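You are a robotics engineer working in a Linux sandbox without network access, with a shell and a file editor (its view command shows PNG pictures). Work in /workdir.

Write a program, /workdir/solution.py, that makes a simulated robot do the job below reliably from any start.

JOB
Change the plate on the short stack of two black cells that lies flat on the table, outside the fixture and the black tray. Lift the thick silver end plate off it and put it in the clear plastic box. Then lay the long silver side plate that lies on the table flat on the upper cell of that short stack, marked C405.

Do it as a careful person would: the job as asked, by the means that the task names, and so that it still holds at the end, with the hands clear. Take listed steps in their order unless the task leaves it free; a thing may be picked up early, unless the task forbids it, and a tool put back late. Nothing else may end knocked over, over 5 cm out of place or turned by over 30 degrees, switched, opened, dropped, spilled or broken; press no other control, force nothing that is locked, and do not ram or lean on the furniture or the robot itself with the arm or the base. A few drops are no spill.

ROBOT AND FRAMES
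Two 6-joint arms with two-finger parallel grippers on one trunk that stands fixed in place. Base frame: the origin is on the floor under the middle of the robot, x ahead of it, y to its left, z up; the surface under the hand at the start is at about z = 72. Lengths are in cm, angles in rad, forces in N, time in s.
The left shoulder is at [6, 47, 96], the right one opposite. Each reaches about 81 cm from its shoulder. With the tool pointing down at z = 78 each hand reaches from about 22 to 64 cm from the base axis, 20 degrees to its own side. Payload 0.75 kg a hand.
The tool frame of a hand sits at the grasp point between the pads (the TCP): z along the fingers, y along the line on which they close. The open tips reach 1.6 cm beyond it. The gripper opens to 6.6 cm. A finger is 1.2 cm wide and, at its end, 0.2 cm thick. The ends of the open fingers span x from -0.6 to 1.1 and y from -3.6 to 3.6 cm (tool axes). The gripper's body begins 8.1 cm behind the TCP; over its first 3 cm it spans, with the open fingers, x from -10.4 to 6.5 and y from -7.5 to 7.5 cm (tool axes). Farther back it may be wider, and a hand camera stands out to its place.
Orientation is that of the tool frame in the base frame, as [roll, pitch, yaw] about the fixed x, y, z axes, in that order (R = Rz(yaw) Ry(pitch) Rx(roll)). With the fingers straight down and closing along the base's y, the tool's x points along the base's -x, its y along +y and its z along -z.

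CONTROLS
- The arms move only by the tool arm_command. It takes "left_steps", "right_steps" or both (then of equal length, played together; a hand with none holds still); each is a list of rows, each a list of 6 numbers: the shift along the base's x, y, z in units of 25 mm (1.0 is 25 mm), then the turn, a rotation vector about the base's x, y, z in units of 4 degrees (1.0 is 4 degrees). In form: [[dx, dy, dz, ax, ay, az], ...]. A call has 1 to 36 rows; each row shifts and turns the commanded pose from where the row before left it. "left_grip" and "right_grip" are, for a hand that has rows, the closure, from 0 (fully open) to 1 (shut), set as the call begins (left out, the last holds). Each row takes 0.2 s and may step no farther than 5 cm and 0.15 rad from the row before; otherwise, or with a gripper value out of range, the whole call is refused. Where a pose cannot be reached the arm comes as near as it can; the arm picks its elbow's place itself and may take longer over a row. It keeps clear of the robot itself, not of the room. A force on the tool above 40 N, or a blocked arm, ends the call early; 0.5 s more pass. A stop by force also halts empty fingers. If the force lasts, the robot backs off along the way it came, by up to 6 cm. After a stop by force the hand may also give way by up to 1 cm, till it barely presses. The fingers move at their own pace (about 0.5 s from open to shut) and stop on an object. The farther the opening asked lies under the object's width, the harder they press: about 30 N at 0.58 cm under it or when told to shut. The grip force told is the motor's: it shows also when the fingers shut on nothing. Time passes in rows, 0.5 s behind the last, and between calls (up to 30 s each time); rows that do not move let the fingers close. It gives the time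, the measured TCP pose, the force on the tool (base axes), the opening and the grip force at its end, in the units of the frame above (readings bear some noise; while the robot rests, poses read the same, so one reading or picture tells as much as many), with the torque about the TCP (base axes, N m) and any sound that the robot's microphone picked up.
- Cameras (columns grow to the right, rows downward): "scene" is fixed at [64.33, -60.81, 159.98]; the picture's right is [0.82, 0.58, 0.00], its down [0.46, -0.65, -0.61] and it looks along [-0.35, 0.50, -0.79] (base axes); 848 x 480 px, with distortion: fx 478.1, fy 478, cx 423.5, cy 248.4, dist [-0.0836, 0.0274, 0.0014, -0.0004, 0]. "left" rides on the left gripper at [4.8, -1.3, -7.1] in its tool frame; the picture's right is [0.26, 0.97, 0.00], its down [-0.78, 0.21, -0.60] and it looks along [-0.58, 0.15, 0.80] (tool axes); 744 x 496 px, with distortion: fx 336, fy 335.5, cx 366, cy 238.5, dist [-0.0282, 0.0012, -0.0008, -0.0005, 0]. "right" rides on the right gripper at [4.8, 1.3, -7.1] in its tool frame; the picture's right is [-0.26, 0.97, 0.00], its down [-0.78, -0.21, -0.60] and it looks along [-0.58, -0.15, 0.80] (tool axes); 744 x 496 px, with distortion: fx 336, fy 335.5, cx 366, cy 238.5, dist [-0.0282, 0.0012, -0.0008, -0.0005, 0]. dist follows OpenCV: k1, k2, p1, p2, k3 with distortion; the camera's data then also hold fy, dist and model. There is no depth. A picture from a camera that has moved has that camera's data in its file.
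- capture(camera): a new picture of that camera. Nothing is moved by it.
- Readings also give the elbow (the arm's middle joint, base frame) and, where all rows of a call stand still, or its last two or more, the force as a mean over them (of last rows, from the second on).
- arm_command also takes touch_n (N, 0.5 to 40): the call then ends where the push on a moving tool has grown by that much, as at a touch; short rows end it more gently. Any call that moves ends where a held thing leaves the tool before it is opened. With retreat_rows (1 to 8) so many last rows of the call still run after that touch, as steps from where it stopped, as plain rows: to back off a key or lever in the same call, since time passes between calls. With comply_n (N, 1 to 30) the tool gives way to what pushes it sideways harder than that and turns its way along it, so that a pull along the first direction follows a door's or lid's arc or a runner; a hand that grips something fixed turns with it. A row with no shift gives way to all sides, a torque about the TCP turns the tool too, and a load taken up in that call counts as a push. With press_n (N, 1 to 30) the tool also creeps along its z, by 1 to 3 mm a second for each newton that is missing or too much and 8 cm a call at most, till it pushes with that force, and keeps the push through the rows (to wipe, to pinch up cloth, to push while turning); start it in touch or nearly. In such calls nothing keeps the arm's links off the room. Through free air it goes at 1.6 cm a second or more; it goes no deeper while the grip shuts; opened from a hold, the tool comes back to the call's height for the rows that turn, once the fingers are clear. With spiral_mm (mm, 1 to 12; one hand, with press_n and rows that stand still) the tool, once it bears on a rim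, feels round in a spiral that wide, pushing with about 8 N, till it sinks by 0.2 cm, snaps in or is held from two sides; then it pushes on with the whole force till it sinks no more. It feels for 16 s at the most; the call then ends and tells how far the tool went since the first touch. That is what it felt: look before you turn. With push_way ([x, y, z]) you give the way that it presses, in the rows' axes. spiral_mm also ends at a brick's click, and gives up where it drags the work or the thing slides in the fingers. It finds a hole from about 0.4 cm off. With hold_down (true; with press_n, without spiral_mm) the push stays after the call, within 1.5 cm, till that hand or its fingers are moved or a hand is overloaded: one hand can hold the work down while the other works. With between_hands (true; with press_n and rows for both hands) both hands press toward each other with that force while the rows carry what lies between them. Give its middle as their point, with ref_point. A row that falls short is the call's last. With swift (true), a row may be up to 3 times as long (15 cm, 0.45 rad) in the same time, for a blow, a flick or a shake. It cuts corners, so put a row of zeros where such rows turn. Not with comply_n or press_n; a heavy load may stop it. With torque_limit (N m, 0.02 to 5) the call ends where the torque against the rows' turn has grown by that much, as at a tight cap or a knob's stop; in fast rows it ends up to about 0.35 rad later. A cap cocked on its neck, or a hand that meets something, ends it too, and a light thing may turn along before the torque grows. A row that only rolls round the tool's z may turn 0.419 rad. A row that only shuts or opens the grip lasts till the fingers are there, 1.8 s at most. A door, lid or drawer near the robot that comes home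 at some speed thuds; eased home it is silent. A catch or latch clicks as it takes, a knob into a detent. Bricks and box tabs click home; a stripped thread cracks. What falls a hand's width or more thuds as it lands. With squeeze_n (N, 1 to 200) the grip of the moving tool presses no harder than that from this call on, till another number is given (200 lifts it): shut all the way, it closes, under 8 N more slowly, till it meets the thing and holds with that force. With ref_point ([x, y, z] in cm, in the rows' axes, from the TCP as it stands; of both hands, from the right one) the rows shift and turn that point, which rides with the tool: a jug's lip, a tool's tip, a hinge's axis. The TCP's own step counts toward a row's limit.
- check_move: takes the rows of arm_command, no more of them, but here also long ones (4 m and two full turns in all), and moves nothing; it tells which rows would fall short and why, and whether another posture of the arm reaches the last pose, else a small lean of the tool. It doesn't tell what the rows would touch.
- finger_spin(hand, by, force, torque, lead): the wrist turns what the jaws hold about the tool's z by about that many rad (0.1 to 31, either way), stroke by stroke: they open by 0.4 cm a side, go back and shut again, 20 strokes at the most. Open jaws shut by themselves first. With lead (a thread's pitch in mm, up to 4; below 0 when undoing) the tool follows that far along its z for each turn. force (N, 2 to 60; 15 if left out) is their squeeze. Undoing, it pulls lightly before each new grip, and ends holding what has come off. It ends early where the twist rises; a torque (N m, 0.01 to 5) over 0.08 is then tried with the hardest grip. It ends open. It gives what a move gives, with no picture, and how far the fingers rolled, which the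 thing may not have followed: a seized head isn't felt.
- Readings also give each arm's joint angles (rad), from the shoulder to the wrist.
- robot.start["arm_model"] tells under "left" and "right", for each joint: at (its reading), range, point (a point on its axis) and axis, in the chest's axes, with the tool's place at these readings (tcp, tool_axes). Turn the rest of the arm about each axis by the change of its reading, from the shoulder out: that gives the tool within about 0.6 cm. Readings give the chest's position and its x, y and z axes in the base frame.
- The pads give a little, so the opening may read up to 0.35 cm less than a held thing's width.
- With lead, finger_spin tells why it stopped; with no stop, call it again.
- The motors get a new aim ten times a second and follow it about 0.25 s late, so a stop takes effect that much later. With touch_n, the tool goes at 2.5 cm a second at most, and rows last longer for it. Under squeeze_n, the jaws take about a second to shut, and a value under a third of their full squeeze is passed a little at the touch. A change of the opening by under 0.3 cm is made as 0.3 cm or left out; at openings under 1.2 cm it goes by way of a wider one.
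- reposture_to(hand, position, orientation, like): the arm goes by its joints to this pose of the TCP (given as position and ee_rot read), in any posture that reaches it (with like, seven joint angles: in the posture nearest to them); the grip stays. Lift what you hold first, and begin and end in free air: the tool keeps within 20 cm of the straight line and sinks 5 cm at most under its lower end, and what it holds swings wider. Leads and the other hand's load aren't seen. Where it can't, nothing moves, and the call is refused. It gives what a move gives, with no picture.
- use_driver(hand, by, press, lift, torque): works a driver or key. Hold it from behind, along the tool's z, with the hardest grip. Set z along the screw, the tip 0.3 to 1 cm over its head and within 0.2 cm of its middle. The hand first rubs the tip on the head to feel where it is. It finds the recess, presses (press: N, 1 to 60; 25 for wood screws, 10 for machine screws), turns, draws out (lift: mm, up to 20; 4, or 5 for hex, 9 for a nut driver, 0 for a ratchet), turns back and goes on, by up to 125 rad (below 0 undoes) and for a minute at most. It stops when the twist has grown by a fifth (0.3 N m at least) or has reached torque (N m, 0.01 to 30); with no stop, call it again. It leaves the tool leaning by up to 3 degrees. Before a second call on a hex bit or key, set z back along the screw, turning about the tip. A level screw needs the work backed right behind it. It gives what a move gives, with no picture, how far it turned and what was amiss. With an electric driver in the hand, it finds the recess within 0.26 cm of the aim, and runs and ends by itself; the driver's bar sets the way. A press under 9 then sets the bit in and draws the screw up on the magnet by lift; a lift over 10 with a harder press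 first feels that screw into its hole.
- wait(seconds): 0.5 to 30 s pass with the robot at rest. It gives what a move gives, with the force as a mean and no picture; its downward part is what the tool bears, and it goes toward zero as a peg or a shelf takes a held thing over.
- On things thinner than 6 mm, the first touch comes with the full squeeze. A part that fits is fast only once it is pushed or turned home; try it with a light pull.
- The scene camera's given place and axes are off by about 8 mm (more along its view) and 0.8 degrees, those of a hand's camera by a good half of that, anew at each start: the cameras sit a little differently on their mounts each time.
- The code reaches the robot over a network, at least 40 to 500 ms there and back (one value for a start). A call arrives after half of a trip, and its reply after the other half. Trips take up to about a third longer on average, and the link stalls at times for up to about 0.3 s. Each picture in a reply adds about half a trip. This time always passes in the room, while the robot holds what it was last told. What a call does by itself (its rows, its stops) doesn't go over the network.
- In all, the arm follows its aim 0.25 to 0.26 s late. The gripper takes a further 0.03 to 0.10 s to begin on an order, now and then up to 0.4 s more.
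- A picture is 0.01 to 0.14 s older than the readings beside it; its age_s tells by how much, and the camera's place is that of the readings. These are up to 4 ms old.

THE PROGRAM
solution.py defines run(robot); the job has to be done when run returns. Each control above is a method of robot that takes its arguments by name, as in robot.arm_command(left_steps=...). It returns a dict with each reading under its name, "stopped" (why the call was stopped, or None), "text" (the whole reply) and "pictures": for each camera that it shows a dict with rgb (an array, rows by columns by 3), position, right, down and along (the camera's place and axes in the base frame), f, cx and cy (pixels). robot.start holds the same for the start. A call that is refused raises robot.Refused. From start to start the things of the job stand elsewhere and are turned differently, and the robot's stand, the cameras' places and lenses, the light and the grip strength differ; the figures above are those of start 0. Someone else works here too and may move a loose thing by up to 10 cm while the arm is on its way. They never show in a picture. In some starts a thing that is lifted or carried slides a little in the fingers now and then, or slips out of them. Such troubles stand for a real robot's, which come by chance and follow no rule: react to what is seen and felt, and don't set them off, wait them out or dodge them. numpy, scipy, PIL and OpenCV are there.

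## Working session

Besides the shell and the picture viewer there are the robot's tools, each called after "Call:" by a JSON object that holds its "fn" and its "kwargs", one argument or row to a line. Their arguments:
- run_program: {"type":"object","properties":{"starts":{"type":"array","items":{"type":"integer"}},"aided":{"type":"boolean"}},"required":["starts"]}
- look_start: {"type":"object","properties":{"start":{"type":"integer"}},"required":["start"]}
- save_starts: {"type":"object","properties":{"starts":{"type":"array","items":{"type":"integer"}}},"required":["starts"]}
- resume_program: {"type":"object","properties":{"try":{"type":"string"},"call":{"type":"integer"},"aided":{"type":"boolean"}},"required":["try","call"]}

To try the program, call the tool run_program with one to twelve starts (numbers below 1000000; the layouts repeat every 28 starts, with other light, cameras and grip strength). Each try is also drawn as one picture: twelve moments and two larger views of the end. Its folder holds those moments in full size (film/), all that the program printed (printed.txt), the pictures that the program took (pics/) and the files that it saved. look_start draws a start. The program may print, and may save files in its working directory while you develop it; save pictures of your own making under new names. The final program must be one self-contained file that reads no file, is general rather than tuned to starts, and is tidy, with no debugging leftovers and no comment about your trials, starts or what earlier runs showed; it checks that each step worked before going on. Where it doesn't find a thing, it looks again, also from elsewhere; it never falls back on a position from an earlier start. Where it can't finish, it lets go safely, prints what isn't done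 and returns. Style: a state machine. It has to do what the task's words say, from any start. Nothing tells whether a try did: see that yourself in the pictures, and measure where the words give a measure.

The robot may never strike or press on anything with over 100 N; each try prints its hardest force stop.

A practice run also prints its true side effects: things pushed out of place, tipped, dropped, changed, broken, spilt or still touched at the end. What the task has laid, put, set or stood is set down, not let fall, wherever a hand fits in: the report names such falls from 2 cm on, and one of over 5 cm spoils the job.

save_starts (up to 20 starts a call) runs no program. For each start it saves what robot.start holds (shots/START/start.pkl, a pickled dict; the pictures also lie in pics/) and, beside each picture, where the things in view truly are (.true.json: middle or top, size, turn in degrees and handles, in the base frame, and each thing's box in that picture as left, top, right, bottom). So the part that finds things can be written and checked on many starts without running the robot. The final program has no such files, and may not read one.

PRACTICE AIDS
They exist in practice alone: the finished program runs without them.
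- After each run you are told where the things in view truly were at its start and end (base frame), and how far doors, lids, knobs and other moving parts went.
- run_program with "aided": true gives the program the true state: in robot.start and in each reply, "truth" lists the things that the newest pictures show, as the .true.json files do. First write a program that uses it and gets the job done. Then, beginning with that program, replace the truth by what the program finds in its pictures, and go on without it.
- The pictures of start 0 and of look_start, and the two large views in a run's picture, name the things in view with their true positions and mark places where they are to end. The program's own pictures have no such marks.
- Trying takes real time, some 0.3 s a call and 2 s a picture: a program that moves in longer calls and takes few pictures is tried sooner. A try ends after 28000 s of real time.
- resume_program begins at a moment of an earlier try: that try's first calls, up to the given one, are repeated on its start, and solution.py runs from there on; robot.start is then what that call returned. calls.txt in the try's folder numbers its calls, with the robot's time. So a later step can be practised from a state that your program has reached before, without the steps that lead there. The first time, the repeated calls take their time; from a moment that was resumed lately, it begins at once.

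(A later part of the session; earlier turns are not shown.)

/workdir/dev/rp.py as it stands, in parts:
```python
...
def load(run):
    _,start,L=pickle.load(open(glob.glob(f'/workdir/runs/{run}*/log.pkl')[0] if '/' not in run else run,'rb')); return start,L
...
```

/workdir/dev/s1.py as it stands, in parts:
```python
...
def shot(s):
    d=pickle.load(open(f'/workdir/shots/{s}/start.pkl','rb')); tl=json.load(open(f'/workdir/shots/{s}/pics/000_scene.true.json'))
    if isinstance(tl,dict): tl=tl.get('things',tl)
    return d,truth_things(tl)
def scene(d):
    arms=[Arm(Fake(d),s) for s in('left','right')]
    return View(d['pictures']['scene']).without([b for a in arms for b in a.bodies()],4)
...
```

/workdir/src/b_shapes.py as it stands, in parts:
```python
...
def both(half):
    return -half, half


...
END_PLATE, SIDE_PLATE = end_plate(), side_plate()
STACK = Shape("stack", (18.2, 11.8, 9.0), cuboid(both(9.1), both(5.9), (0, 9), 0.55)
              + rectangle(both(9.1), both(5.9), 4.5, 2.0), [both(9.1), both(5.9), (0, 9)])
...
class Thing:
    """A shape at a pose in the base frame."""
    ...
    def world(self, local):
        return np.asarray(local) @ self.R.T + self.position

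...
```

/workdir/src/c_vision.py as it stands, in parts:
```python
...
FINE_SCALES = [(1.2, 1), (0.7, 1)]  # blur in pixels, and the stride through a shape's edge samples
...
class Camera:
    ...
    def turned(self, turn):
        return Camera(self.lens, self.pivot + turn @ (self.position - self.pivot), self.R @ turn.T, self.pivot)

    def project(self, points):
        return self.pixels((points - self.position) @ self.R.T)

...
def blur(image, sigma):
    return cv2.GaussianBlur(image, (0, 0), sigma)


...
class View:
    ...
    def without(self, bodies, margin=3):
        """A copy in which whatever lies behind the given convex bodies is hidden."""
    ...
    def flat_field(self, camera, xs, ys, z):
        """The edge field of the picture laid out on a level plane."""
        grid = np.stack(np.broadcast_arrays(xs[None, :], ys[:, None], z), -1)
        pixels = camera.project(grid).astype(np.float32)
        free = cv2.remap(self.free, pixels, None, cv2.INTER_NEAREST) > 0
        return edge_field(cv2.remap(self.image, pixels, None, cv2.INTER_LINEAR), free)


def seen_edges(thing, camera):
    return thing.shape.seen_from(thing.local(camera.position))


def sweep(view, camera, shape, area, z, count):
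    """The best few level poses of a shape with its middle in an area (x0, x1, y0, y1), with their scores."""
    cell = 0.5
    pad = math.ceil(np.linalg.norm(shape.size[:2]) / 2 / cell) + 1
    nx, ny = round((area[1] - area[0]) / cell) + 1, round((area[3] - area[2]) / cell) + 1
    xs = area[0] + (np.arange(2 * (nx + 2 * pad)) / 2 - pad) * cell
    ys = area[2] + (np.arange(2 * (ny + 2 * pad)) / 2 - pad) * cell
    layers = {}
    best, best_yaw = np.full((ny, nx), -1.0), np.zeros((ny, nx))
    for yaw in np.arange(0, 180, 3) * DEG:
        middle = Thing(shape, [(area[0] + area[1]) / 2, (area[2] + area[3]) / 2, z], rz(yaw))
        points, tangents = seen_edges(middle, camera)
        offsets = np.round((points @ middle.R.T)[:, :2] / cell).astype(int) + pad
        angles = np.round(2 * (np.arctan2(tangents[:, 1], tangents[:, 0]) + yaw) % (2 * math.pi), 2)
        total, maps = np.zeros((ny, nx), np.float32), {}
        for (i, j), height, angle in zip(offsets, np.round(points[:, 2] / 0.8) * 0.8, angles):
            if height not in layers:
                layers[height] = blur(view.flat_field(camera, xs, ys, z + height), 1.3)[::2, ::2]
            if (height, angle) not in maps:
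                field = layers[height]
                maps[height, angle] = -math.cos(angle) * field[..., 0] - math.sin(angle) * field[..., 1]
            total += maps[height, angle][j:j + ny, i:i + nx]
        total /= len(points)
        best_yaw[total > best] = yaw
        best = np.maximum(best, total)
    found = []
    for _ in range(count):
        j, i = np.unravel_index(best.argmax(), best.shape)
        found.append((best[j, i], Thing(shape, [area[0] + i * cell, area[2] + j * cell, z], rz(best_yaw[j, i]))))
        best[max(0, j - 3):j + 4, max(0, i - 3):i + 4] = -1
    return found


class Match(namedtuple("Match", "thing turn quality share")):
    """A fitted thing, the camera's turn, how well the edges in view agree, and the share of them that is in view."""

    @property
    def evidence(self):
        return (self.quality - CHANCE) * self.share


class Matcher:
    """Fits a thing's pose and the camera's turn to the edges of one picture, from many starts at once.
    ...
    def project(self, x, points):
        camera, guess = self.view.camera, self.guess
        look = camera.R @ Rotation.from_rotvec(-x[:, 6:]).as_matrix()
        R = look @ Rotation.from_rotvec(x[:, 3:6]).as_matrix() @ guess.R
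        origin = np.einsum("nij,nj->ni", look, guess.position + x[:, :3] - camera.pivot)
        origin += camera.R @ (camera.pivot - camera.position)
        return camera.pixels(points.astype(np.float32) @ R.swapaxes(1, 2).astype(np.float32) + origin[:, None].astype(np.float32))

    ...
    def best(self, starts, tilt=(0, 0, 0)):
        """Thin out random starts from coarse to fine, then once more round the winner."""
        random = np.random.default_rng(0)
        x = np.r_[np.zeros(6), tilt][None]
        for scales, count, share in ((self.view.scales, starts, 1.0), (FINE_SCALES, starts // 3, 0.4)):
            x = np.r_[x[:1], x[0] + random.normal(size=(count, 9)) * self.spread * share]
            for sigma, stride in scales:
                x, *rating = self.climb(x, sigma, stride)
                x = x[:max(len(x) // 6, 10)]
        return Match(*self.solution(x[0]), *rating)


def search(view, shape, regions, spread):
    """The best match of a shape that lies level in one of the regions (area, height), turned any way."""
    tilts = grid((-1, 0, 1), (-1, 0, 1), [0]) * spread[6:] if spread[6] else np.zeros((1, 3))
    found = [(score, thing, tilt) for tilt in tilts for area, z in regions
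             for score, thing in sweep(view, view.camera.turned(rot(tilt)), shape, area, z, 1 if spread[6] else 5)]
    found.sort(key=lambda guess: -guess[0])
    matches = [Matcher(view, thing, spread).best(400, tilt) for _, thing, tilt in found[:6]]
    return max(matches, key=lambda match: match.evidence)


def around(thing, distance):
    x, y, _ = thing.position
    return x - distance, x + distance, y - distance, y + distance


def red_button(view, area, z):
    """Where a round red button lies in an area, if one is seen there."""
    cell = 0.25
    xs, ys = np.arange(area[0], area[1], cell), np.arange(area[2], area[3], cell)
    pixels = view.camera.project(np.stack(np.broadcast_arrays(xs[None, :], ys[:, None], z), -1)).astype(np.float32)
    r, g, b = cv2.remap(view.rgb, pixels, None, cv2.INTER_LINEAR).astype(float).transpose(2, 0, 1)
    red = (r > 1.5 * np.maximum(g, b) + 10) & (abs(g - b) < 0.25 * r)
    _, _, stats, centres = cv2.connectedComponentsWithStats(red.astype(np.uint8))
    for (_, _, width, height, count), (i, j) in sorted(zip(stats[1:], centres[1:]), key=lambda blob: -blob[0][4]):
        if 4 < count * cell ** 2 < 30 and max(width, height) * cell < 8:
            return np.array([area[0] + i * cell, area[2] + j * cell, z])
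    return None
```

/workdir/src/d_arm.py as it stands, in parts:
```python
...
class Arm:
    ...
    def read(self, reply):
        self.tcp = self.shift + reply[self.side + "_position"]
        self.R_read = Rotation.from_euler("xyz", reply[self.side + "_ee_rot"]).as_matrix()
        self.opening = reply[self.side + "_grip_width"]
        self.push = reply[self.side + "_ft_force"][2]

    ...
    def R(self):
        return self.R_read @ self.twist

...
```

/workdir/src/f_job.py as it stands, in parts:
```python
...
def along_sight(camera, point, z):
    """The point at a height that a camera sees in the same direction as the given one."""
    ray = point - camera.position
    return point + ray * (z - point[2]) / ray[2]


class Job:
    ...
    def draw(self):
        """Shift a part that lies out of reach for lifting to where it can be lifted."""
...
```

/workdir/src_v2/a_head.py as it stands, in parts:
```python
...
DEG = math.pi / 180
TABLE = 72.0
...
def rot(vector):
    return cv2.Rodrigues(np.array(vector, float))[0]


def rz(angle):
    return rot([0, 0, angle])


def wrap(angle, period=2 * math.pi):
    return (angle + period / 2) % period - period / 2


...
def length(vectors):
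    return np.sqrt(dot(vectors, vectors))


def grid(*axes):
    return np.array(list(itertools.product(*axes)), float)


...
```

View /workdir/tmp_a.png

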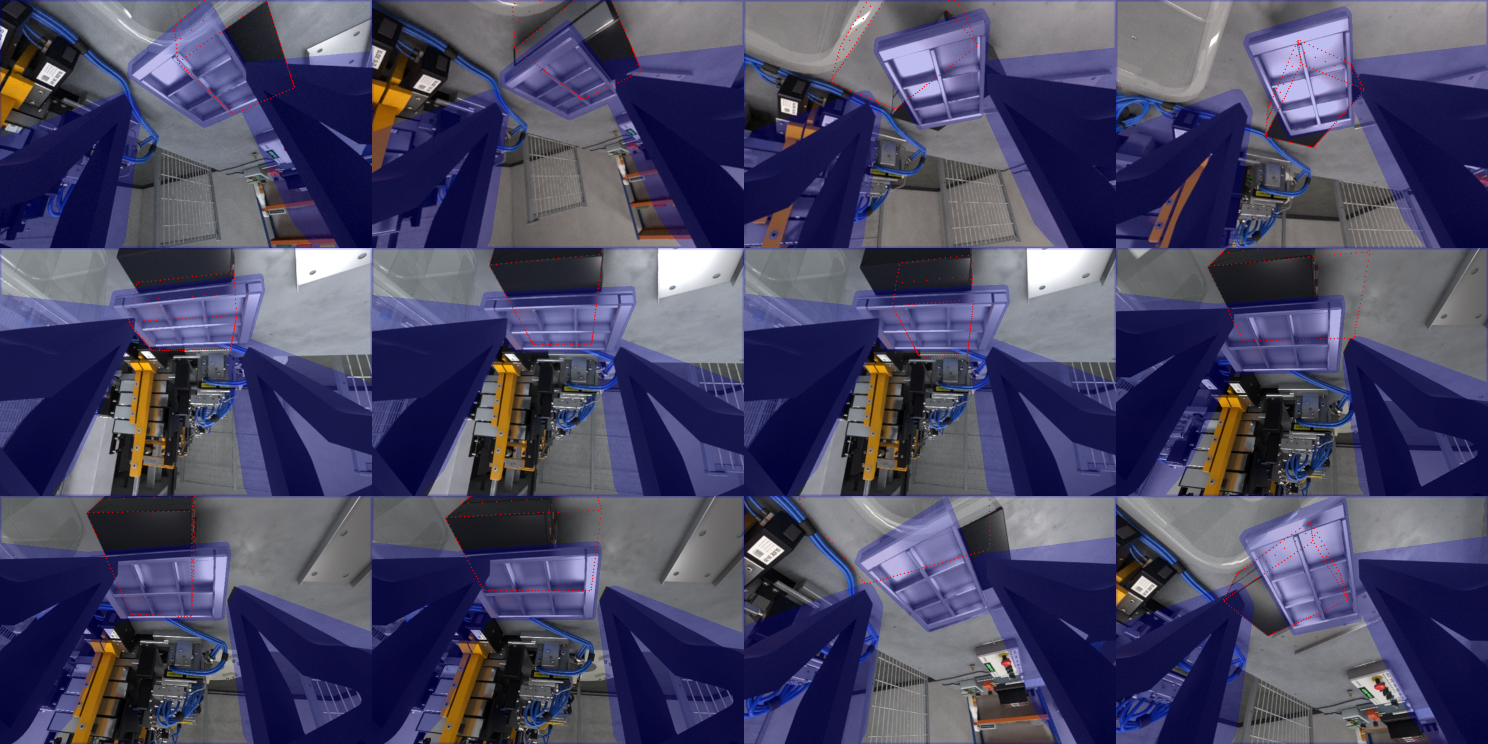

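Call:
{"fn": "save_starts", "kwargs": {
  "starts": [40,41,42,43,44,45,46,47,48,49,50,51,52,53,54,55,56,57,58,59]
}}

```text
shots/40: start.pkl, pics/000_scene.true.json, pics/000_right.true.json, pics/000_left.true.json
shots/41: start.pkl, pics/000_scene.true.json, pics/000_right.true.json, pics/000_left.true.json
shots/42: start.pkl, pics/000_scene.true.json, pics/000_right.true.json, pics/000_left.true.json
shots/43: start.pkl, pics/000_scene.true.json, pics/000_right.true.json, pics/000_left.true.json
shots/44: start.pkl, pics/000_scene.true.json, pics/000_right.true.json, pics/000_left.true.json
shots/45: start.pkl, pics/000_scene.true.json, pics/000_right.true.json, pics/000_left.true.json
shots/46: start.pkl, pics/000_scene.true.json, pics/000_right.true.json, pics/000_left.true.json
shots/47: start.pkl, pics/000_scene.true.json, pics/000_right.true.json, pics/000_left.true.json
shots/48: start.pkl, pics/000_scene.true.json, pics/000_right.true.json, pics/000_left.true.json
shots/49: start.pkl, pics/000_scene.true.json, pics/000_right.true.json, pics/000_left.true.json
shots/50: start.pkl, pics/000_scene.true.json, pics/000_right.true.json, pics/000_left.true.json
shots/51: start.pkl, pics/000_scene.true.json, pics/000_right.true.json, pics/000_left.true.json
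shots/52: start.pkl, pics/000_scene.true.json, pics/000_right.true.json, pics/000_left.true.json
shots/53: start.pkl, pics/000_scene.true.json, pics/000_right.true.json, pics/000_left.true.json
shots/54: start.pkl, pics/000_scene.true.json, pics/000_right.true.json, pics/000_left.true.json
shots/55: start.pkl, pics/000_scene.true.json, pics/000_right.true.json, pics/000_left.true.json
shots/56: start.pkl, pics/000_scene.true.json, pics/000_right.true.json, pics/000_left.true.json
shots/57: start.pkl, pics/000_scene.true.json, pics/000_right.true.json, pics/000_left.true.json
shots/58: start.pkl, pics/000_scene.true.json, pics/000_right.true.json, pics/000_left.true.json
shots/59: start.pkl, pics/000_scene.true.json, pics/000_right.true.json, pics/000_left.true.json
```

Call:
{"fn": "save_starts", "kwargs": {
  "starts": [60,61,62,63,64,65,66,67,68,69,70,71,72,73,74,75,76,77,78,79]
}}

```text
shots/60: start.pkl, pics/000_scene.true.json, pics/000_right.true.json, pics/000_left.true.json
shots/61: start.pkl, pics/000_scene.true.json, pics/000_right.true.json, pics/000_left.true.json
shots/62: start.pkl, pics/000_scene.true.json, pics/000_right.true.json, pics/000_left.true.json
shots/63: start.pkl, pics/000_scene.true.json, pics/000_right.true.json, pics/000_left.true.json
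shots/64: start.pkl, pics/000_scene.true.json, pics/000_right.true.json, pics/000_left.true.json
shots/65: start.pkl, pics/000_scene.true.json, pics/000_right.true.json, pics/000_left.true.json
shots/66: start.pkl, pics/000_scene.true.json, pics/000_right.true.json, pics/000_left.true.json
shots/67: start.pkl, pics/000_scene.true.json, pics/000_right.true.json, pics/000_left.true.json
shots/68: start.pkl, pics/000_scene.true.json, pics/000_right.true.json, pics/000_left.true.json
shots/69: start.pkl, pics/000_scene.true.json, pics/000_right.true.json, pics/000_left.true.json
shots/70: start.pkl, pics/000_scene.true.json, pics/000_right.true.json, pics/000_left.true.json
shots/71: start.pkl, pics/000_scene.true.json, pics/000_right.true.json, pics/000_left.true.json
shots/72: start.pkl, pics/000_scene.true.json, pics/000_right.true.json, pics/000_left.true.json
shots/73: start.pkl, pics/000_scene.true.json, pics/000_right.true.json, pics/000_left.true.json
shots/74: start.pkl, pics/000_scene.true.json, pics/000_right.true.json, pics/000_left.true.json
shots/75: start.pkl, pics/000_scene.true.json, pics/000_right.true.json, pics/000_left.true.json
shots/76: start.pkl, pics/000_scene.true.json, pics/000_right.true.json, pics/000_left.true.json
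shots/77: start.pkl, pics/000_scene.true.json, pics/000_right.true.json, pics/000_left.true.json
shots/78: start.pkl, pics/000_scene.true.json, pics/000_right.true.json, pics/000_left.true.json
shots/79: start.pkl, pics/000_scene.true.json, pics/000_right.true.json, pics/000_left.true.json
```

```bash
cd /workdir && df -h . | tail -1; du -sh runs shots
```

```text
/dev/vda        252G  2.5G   79G   3% /
543M	runs
389M	shots
```

```bash
cd /workdir && cat > dev/s2.py <<'EOF'
exec(open('/workdir/dev/s1.py').read().split("if __name__")[0])
import os
C=pickle.load(open('/workdir/dev/plates.pkl','rb')) if os.path.exists('/workdir/dev/plates.pkl') else {}
D={}
for s in range(80):
    d,T=shot(s); v=scene(d)
    if s not in C:
        m=search(v,END_PLATE,[(WORK_AREA,STACK_TOP)],SCENE_SPREAD); C[s]=(along_sight(v.camera,m.thing.position,STACK_TOP),m.thing.yaw,m.quality)
    D[s]=(v,T,Thing(END_PLATE,C[s][0],rz(C[s][1])))
pickle.dump(C,open('/workdir/dev/plates.pkl','wb'))
def test(name,fn):
    bad=[];qs=[];es=[]
    for s,(v,T,e) in D.items():
        if length((e.position-T[END_PLATE].position))>4.5: continue
        m=fn(v,e); p=along_sight(v.camera,m.thing.position,TABLE)
        err=length((p-T[STACK].position-(e.position-T[END_PLATE].position))[:2]); dy=abs(wrap(m.thing.yaw,math.pi))/DEG
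        if err>1.2 or dy>4: bad.append((s,round(float(err),1),round(dy),round(float(m.quality),2)))
        else: qs.append(m.quality); es.append(err)
    print(name,'bad',bad,'q',np.percentile(qs,[0,10,50]).round(2),'err',np.percentile(es,[50,90]).round(2),flush=True)
if __name__=='__main__':
    print('plates',[(s,round(float(C[s][2]),2)) for s,(v,T,e) in D.items() if length((e.position-T[END_PLATE].position))>4.5 or C[s][2]<0.41])
    for mg,ar,zs in((1,4,1),(3,4,1),(3,3,0.4),(2,3,0.4)):
        test((mg,ar,zs),lambda v,e:search(v.without([e.world(e.shape.corners)],mg),STACK,[(around(e,ar),TABLE)],np.r_[0.7,0.7,zs,0,0,2*DEG,0,0,0]))
EOF
python3 dev/s2.py
```

```text
plates [(13, 0.39), (15, 0.38), (36, 0.39), (40, 0.38), (45, 0.4), (61, 0.39), (70, 0.4), (79, 0.36)]
(1, 4, 1) bad [(5, 4.6, 0, 0.51), (7, 3.4, 89, 0.35), (9, 4.3, 0, 0.53), (13, 4.8, 90, 0.32), (33, 4.1, 3, 0.36), (36, 3.4, 89, 0.36), (39, 4.2, 1, 0.41), (42, 3.8, 0, 0.46), (47, 4.9, 89, 0.54), (50, 4.2, 89, 0.44), (54, 3.4, 90, 0.46), (59, 5.0, 1, 0.45), (62, 4.5, 90, 0.35), (64, 3.7, 1, 0.4), (68, 3.5, 90, 0.47)] q [0.44 0.49 0.59] err [0.17 0.36]
(3, 4, 1) bad [(5, 4.5, 0, 0.51), (7, 3.4, 89, 0.36), (9, 4.3, 0, 0.53), (32, 3.9, 90, 0.46), (33, 1.9, 1, 0.44), (36, 3.5, 89, 0.37), (39, 4.2, 1, 0.41), (42, 3.9, 0, 0.42), (47, 4.9, 89, 0.51), (50, 4.3, 89, 0.44), (54, 5.3, 89, 0.43), (64, 3.6, 1, 0.42), (65, 3.7, 89, 0.54), (68, 4.2, 0, 0.41), (69, 3.7, 89, 0.54)] q [0.43 0.48 0.59] err [0.18 0.38]
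(3, 3, 0.4) bad [(5, 4.5, 0, 0.51), (9, 3.5, 89, 0.51), (36, 3.3, 90, 0.33), (42, 3.9, 0, 0.42), (47, 4.6, 89, 0.5), (54, 5.3, 89, 0.43), (59, 4.9, 1, 0.46), (61, 0.9, 5, 0.52), (68, 3.5, 90, 0.5)] q [0.4  0.49 0.6 ] err [0.19 0.36]
(2, 3, 0.4) bad [(5, 4.5, 0, 0.51), (9, 3.5, 90, 0.51), (36, 3.2, 90, 0.33), (42, 3.8, 0, 0.44), (47, 4.4, 89, 0.5), (54, 5.2, 89, 0.42), (59, 4.9, 1, 0.45), (61, 0.8, 4, 0.49), (68, 3.5, 90, 0.45)] q [0.45 0.48 0.59] err [0.19 0.36]
```

```bash
cd /workdir && cat > dev/s3.py <<'EOF'
exec(open('/workdir/dev/s2.py').read().split("if __name__")[0])
SP=np.r_[0.7,0.7,0.4,0,0,2*DEG,0,0,0]
ims=[]
for s in (5,9,36,42,47,54,59,68):
    v,T,e=D[s]; v2=v.without([e.world(e.shape.corners)],2)
    m=search(v2,STACK,[(around(e,3),TABLE)],SP)
    t=Matcher(v2,Thing(STACK,T[STACK].position+e.position-T[END_PLATE].position,rz(0)),SP*0.5).best(600)
    print(s,'found q%.2f s%.2f ev%.3f'%(m.quality,m.share,m.evidence),'true q%.2f s%.2f ev%.3f'%(t.quality,t.share,t.evidence))
    c=v.camera.project(T[STACK].middle).astype(int)
    ims.append(cv2.resize(draw(v2,[(m.thing,v.camera,(0,0,255)),(t.thing,v.camera,(0,255,0))],2)[max(0,2*c[1]-160):,max(0,2*c[0]-160):][:320,:320],(320,320)))
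cv2.imwrite('/workdir/tmp_a.png',np.vstack([np.hstack(ims[:4]),np.hstack(ims[4:])]))
EOF
python3 dev/s3.py
```

```text
Traceback (most recent call last):
  File "/workdir/dev/s3.py", line 1, in <module>
    exec(open('/workdir/dev/s2.py').read().split("if __name__")[0])
    ~~~~^^^^^^^^^^^^^^^^^^^^^^^^^^^^^^^^^^^^^^^^^^^^^^^^^^^^^^^^^^^
  File "<string>", line 1
    exec(open('/workdir/dev/s1.py').read().split("
                                                 ^
SyntaxError: unterminated string literal (detected at line 1)
```

View /workdir/tmp_a.png

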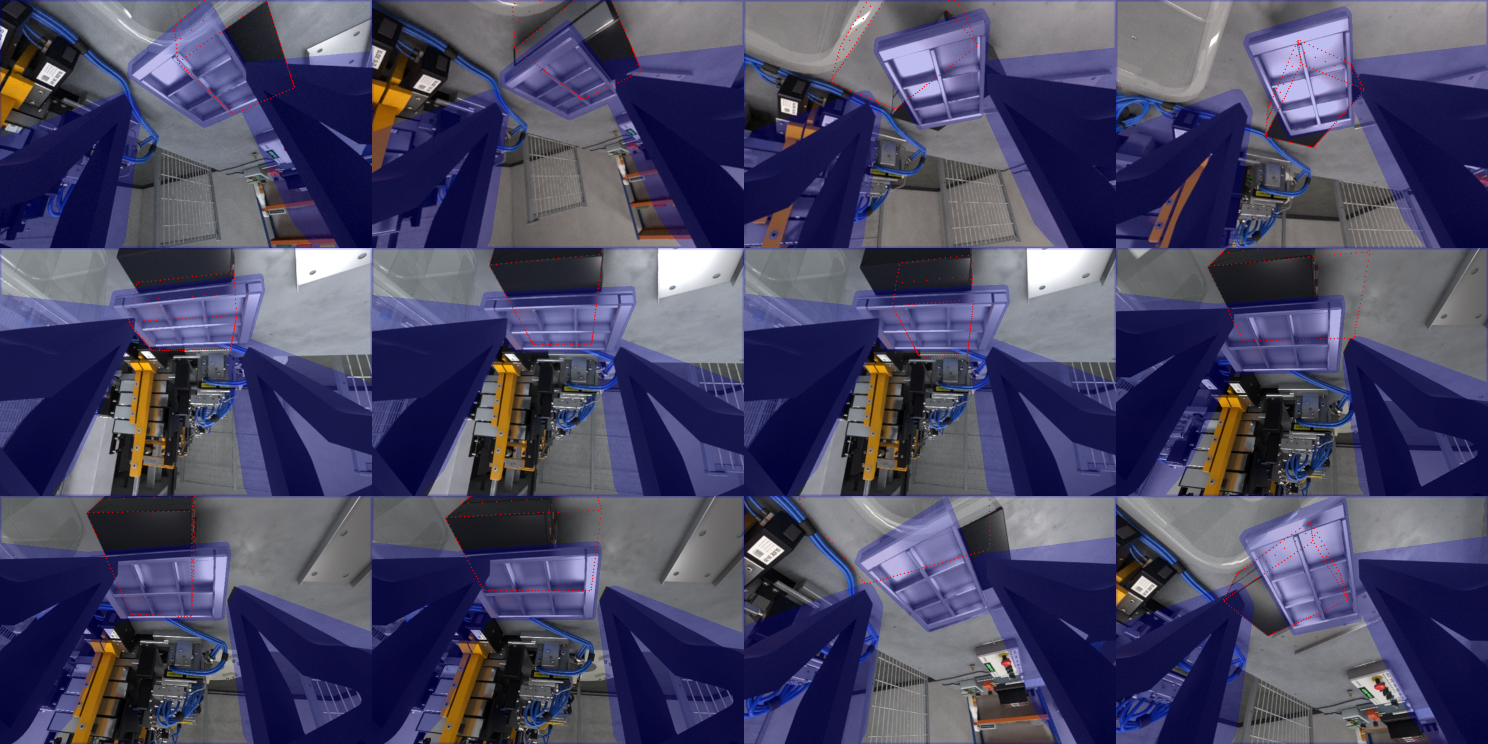

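```bash
cd /workdir && sed -i "1s/.*/exec(open('\/workdir\/dev\/s2.py').read().rsplit('if __name__',1)[0])/" dev/s3.py && python3 dev/s3.py
```

```text
5 found q0.51 s0.87 ev0.314 true q0.69 s0.72 ev0.386
9 found q0.51 s0.73 ev0.262 true q0.53 s0.71 ev0.272
36 found q0.33 s0.66 ev0.118 true q0.54 s0.70 ev0.272
42 found q0.44 s0.86 ev0.249 true q0.63 s0.67 ev0.319
47 found q0.50 s0.56 ev0.196 true q0.55 s0.66 ev0.264
54 found q0.42 s0.63 ev0.171 true q0.54 s0.74 ev0.291
59 found q0.45 s0.88 ev0.265 true q0.52 s0.63 ev0.234
68 found q0.45 s0.66 ev0.198 true q0.64 s0.70 ev0.341
```

```bash
cd /workdir && cp -r src src_v3 && python3 - <<'EOF'
import re
p='/workdir/src/c_vision.py'; s=open(p).read()
a=s.index('def sweep('); b=s.index('class Match(')
s=s[:a]+'''def sweep(view, camera, shape, area, z, count):
    """The best few level poses of a shape with its middle in an area (x0, x1, y0, y1), with their scores."""
    cell, yaws = 0.5, np.arange(0, 180, 3) * DEG
    pad = math.ceil(length(shape.size[:2]) / 2 / cell) + 1
    nx, ny = round((area[1] - area[0]) / cell) + 1, round((area[3] - area[2]) / cell) + 1
    xs = area[0] + (np.arange(2 * (nx + 2 * pad)) / 2 - pad) * cell
    ys = area[2] + (np.arange(2 * (ny + 2 * pad)) / 2 - pad) * cell
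    layers, scores = {}, np.zeros((len(yaws), ny, nx), np.float32)
    for yaw, score in zip(yaws, scores):
        middle = Thing(shape, [(area[0] + area[1]) / 2, (area[2] + area[3]) / 2, z], rz(yaw))
        points, tangents = seen_edges(middle, camera)
        points, tangents = points[tangents[:, 2] == 0], tangents[tangents[:, 2] == 0]
        offsets = np.round((points @ middle.R.T)[:, :2] / cell).astype(int) + pad
        angles = np.round(2 * (np.arctan2(tangents[:, 1], tangents[:, 0]) + yaw) % (2 * math.pi), 2)
        maps = {}
        for (i, j), height, angle in zip(offsets, np.round(points[:, 2] / 0.75) * 0.75, angles):
            if height not in layers:
                layers[height] = blur(view.flat_field(camera, xs, ys, z + height), 1.3)[::2, ::2]
            if (height, angle) not in maps:
                maps[height, angle] = layers[height] @ np.float32([-math.cos(angle), -math.sin(angle)])
            score += maps[height, angle][j:j + ny, i:i + nx]
        score /= len(points)
    found = []
    for _ in range(count):
        k, j, i = np.unravel_index(scores.argmax(), scores.shape)
        found.append((scores[k, j, i], Thing(shape, [area[0] + i * cell, area[2] + j * cell, z], rz(yaws[k]))))
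        scores[abs(wrap(yaws - yaws[k], math.pi)) < 20 * DEG, max(0, j - 3):j + 4, max(0, i - 3):i + 4] = -1
    return found


'''+s[b:]
a=s.index('def search('); b=s.index('def red_button(')
s=s[:a]+'''def search(view, shape, regions, spread):
    """The best match of a shape that lies level in one of the regions (area, height), turned any way."""
    tilts = grid((-1, 0, 1), (-1, 0, 1), [0]) * spread[6:] if spread[6] else np.zeros((1, 3))
    found = [(score, thing, tilt, area) for tilt in tilts for area, z in regions
             for score, thing in sweep(view, view.camera.turned(rot(tilt)), shape, area, z, 1 if spread[6] else 8)]
    found.sort(key=lambda guess: -guess[0])
    matches = [(Matcher(view, thing, spread).best(400, tilt), area) for _, thing, tilt, area in found[:8]]
    return max(matches, key=lambda pair: pair[0].evidence - 0.1 * astray(pair[0].thing.position, pair[1]))[0]


def around(place, distance):
    return np.repeat(place[:2], 2) + 2 * both(distance)


def astray(place, area):
    """How far a place lies outside an area."""
    return length(place[:2] - np.clip(place[:2], area[::2], area[1::2]))


'''+s[b:]
open(p,'w').write(s)
EOF
cat > dev/s3.py <<'EOF'
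exec(open('/workdir/dev/s2.py').read().rsplit('if __name__',1)[0])
for mg,ar,zs in((2,3,0.4),(2,2.5,0.4),(2,3,1),(1,2.5,0.7)):
    test((mg,ar,zs),lambda v,e:search(v.without([e.world(e.shape.corners)],mg),STACK,[(around(e.position,ar),TABLE)],np.r_[1,1,zs,0,0,2*DEG,0,0,0]))
EOF
python3 dev/s3.py
```

```text
(2, 3, 0.4) bad [(9, 3.5, 89, 0.51)] q [0.45 0.48 0.59] err [0.2  0.39]
(2, 2.5, 0.4) bad [(9, 3.5, 89, 0.51)] q [0.45 0.48 0.59] err [0.19 0.39]
(2, 3, 1) bad [(9, 3.5, 89, 0.52), (42, 3.8, 0, 0.45)] q [0.46 0.51 0.61] err [0.19 0.38]
(1, 2.5, 0.7) bad [(9, 3.5, 89, 0.51)] q [0.45 0.49 0.58] err [0.19 0.36]
```

```bash
cd /workdir && sed -i 's/np.repeat(place\[:2\], 2) + 2 \* both(distance)/np.repeat(place[:2], 2) + np.tile(both(distance), 2)/' src/c_vision.py && cat > dev/s3.py <<'EOF'
exec(open('/workdir/dev/s2.py').read().rsplit('if __name__',1)[0].replace('range(80)','(9,)').replace("pickle.dump(C","(C"))
v,T,e=D[9]; v2=v.without([e.world(e.shape.corners)],2); off=T[STACK].position+e.position-T[END_PLATE].position
SP=np.r_[1,1,0.7,0,0,2*DEG,0,0,0]
for sc,th in sweep(v2,v.camera,STACK,around(e.position,2.5),TABLE,12):
    m=Matcher(v2,th,SP).best(400)
    print('%.3f'%sc,th.position-off,round(th.yaw/DEG),'->',m.thing.position-off,round(m.thing.yaw/DEG),'q%.2f s%.2f ev%.3f'%(m.quality,m.share,m.evidence))
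c=v.camera.project(T[STACK].middle).astype(int)
m=search(v2,STACK,[(around(e.position,2.5),TABLE)],SP)
cv2.imwrite('/workdir/tmp_a.png',np.hstack([draw(v2,it,4)[4*c[1]-260:,4*c[0]-260:][:520,:520] for it in ([(m.thing,v.camera,(0,0,255))],[(Thing(STACK,off,rz(0)),v.camera,(0,255,0))])]))
EOF
python3 dev/s3.py
```

```text
0.289 [3.3 1.5 0. ] 90 -> [ 3.39  0.99 -0.26] 91 q0.49 s0.73 ev0.244
0.251 [0.3 0.  0. ] 3 -> [ 0.34 -0.01  0.37] 0 q0.49 s0.71 ev0.242
0.247 [ 3.3 -1.   0. ] 90 -> [ 3.29  0.75 -0.73] 91 q0.52 s0.73 ev0.267
0.234 [-0.2  2.   0. ] 3 -> [0.35 0.02 0.43] 0 q0.49 s0.71 ev0.239
0.170 [ 0.3 -2.   0. ] 3 -> [-0.08  0.17  0.64] 1 q0.60 s0.71 ev0.321
0.149 [-0.7  2.   0. ] 162 -> [-1.17  0.84 -2.44] 163 q0.31 s0.61 ev0.098
0.109 [1.8 2.5 0. ] 18 -> [1.84 4.54 1.08] 22 q0.24 s0.81 ev0.069
0.106 [4.3 2.  0. ] 111 -> [6.58 1.55 0.28] 114 q0.16 s0.74 ev0.008
0.104 [3.8 2.  0. ] 6 -> [0.06 4.49 0.36] 0 q0.53 s0.88 ev0.329
0.093 [4.3 0.  0. ] 3 -> [0.35 0.   0.39] 0 q0.48 s0.71 ev0.232
0.089 [-0.2  2.5  0. ] 24 -> [1.84 4.57 1.12] 23 q0.24 s0.81 ev0.070
0.089 [1.3 1.  0. ] 87 -> [ 3.28  0.82 -0.59] 90 q0.51 s0.73 ev0.263
```

```bash
cd /workdir && python3 - <<'EOF'
p='/workdir/src/c_vision.py'; s=open(p).read()
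s=s.replace("""for scales, count, share in ((self.view.scales, starts, 1.0), (FINE_SCALES, starts // 3, 0.4)):
            x = np.r_[x[:1], x[0] + random.normal(size=(count, 9)) * self.spread * share]""","""for scales, share in ((self.view.scales, 1.0), (FINE_SCALES, 0.4), (FINE_SCALES[1:], 0.25)):
            x = np.r_[x[:1], x[0] + random.normal(size=(int(starts * share), 9)) * self.spread * share]""").replace("then once more round the winner","then twice more round the winner")
open(p,'w').write(s)
EOF
cat > dev/s3.py <<'EOF'
exec(open('/workdir/dev/s2.py').read().rsplit('if __name__',1)[0])
t0=time.time()
for mg,ar,zs in((2,2.5,1),(2,3,0.7)):
    test((mg,ar,zs),lambda v,e:search(v.without([e.world(e.shape.corners)],mg),STACK,[(around(e.position,ar),TABLE)],np.r_[1,1,zs,0,0,2*DEG,0,0,0])); print(time.time()-t0)
EOF
python3 dev/s3.py
```

```text
Traceback (most recent call last):
  File "/workdir/dev/s3.py", line 1, in <module>
    exec(open('/workdir/dev/s2.py').read().rsplit('if __name__',1)[0])
    ~~~~^^^^^^^^^^^^^^^^^^^^^^^^^^^^^^^^^^^^^^^^^^^^^^^^^^^^^^^^^^^^^^
  File "<string>", line 3, in <module>
EOFError: Ran out of input
```

```bash
cd /workdir && rm dev/plates.pkl && python3 dev/s3.py
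```

```text
(2, 2.5, 1) bad [] q [0.46 0.52 0.63] err [0.16 0.32]
23.393107652664185
(2, 3, 0.7) bad [] q [0.45 0.52 0.63] err [0.17 0.34]
47.55829429626465
```

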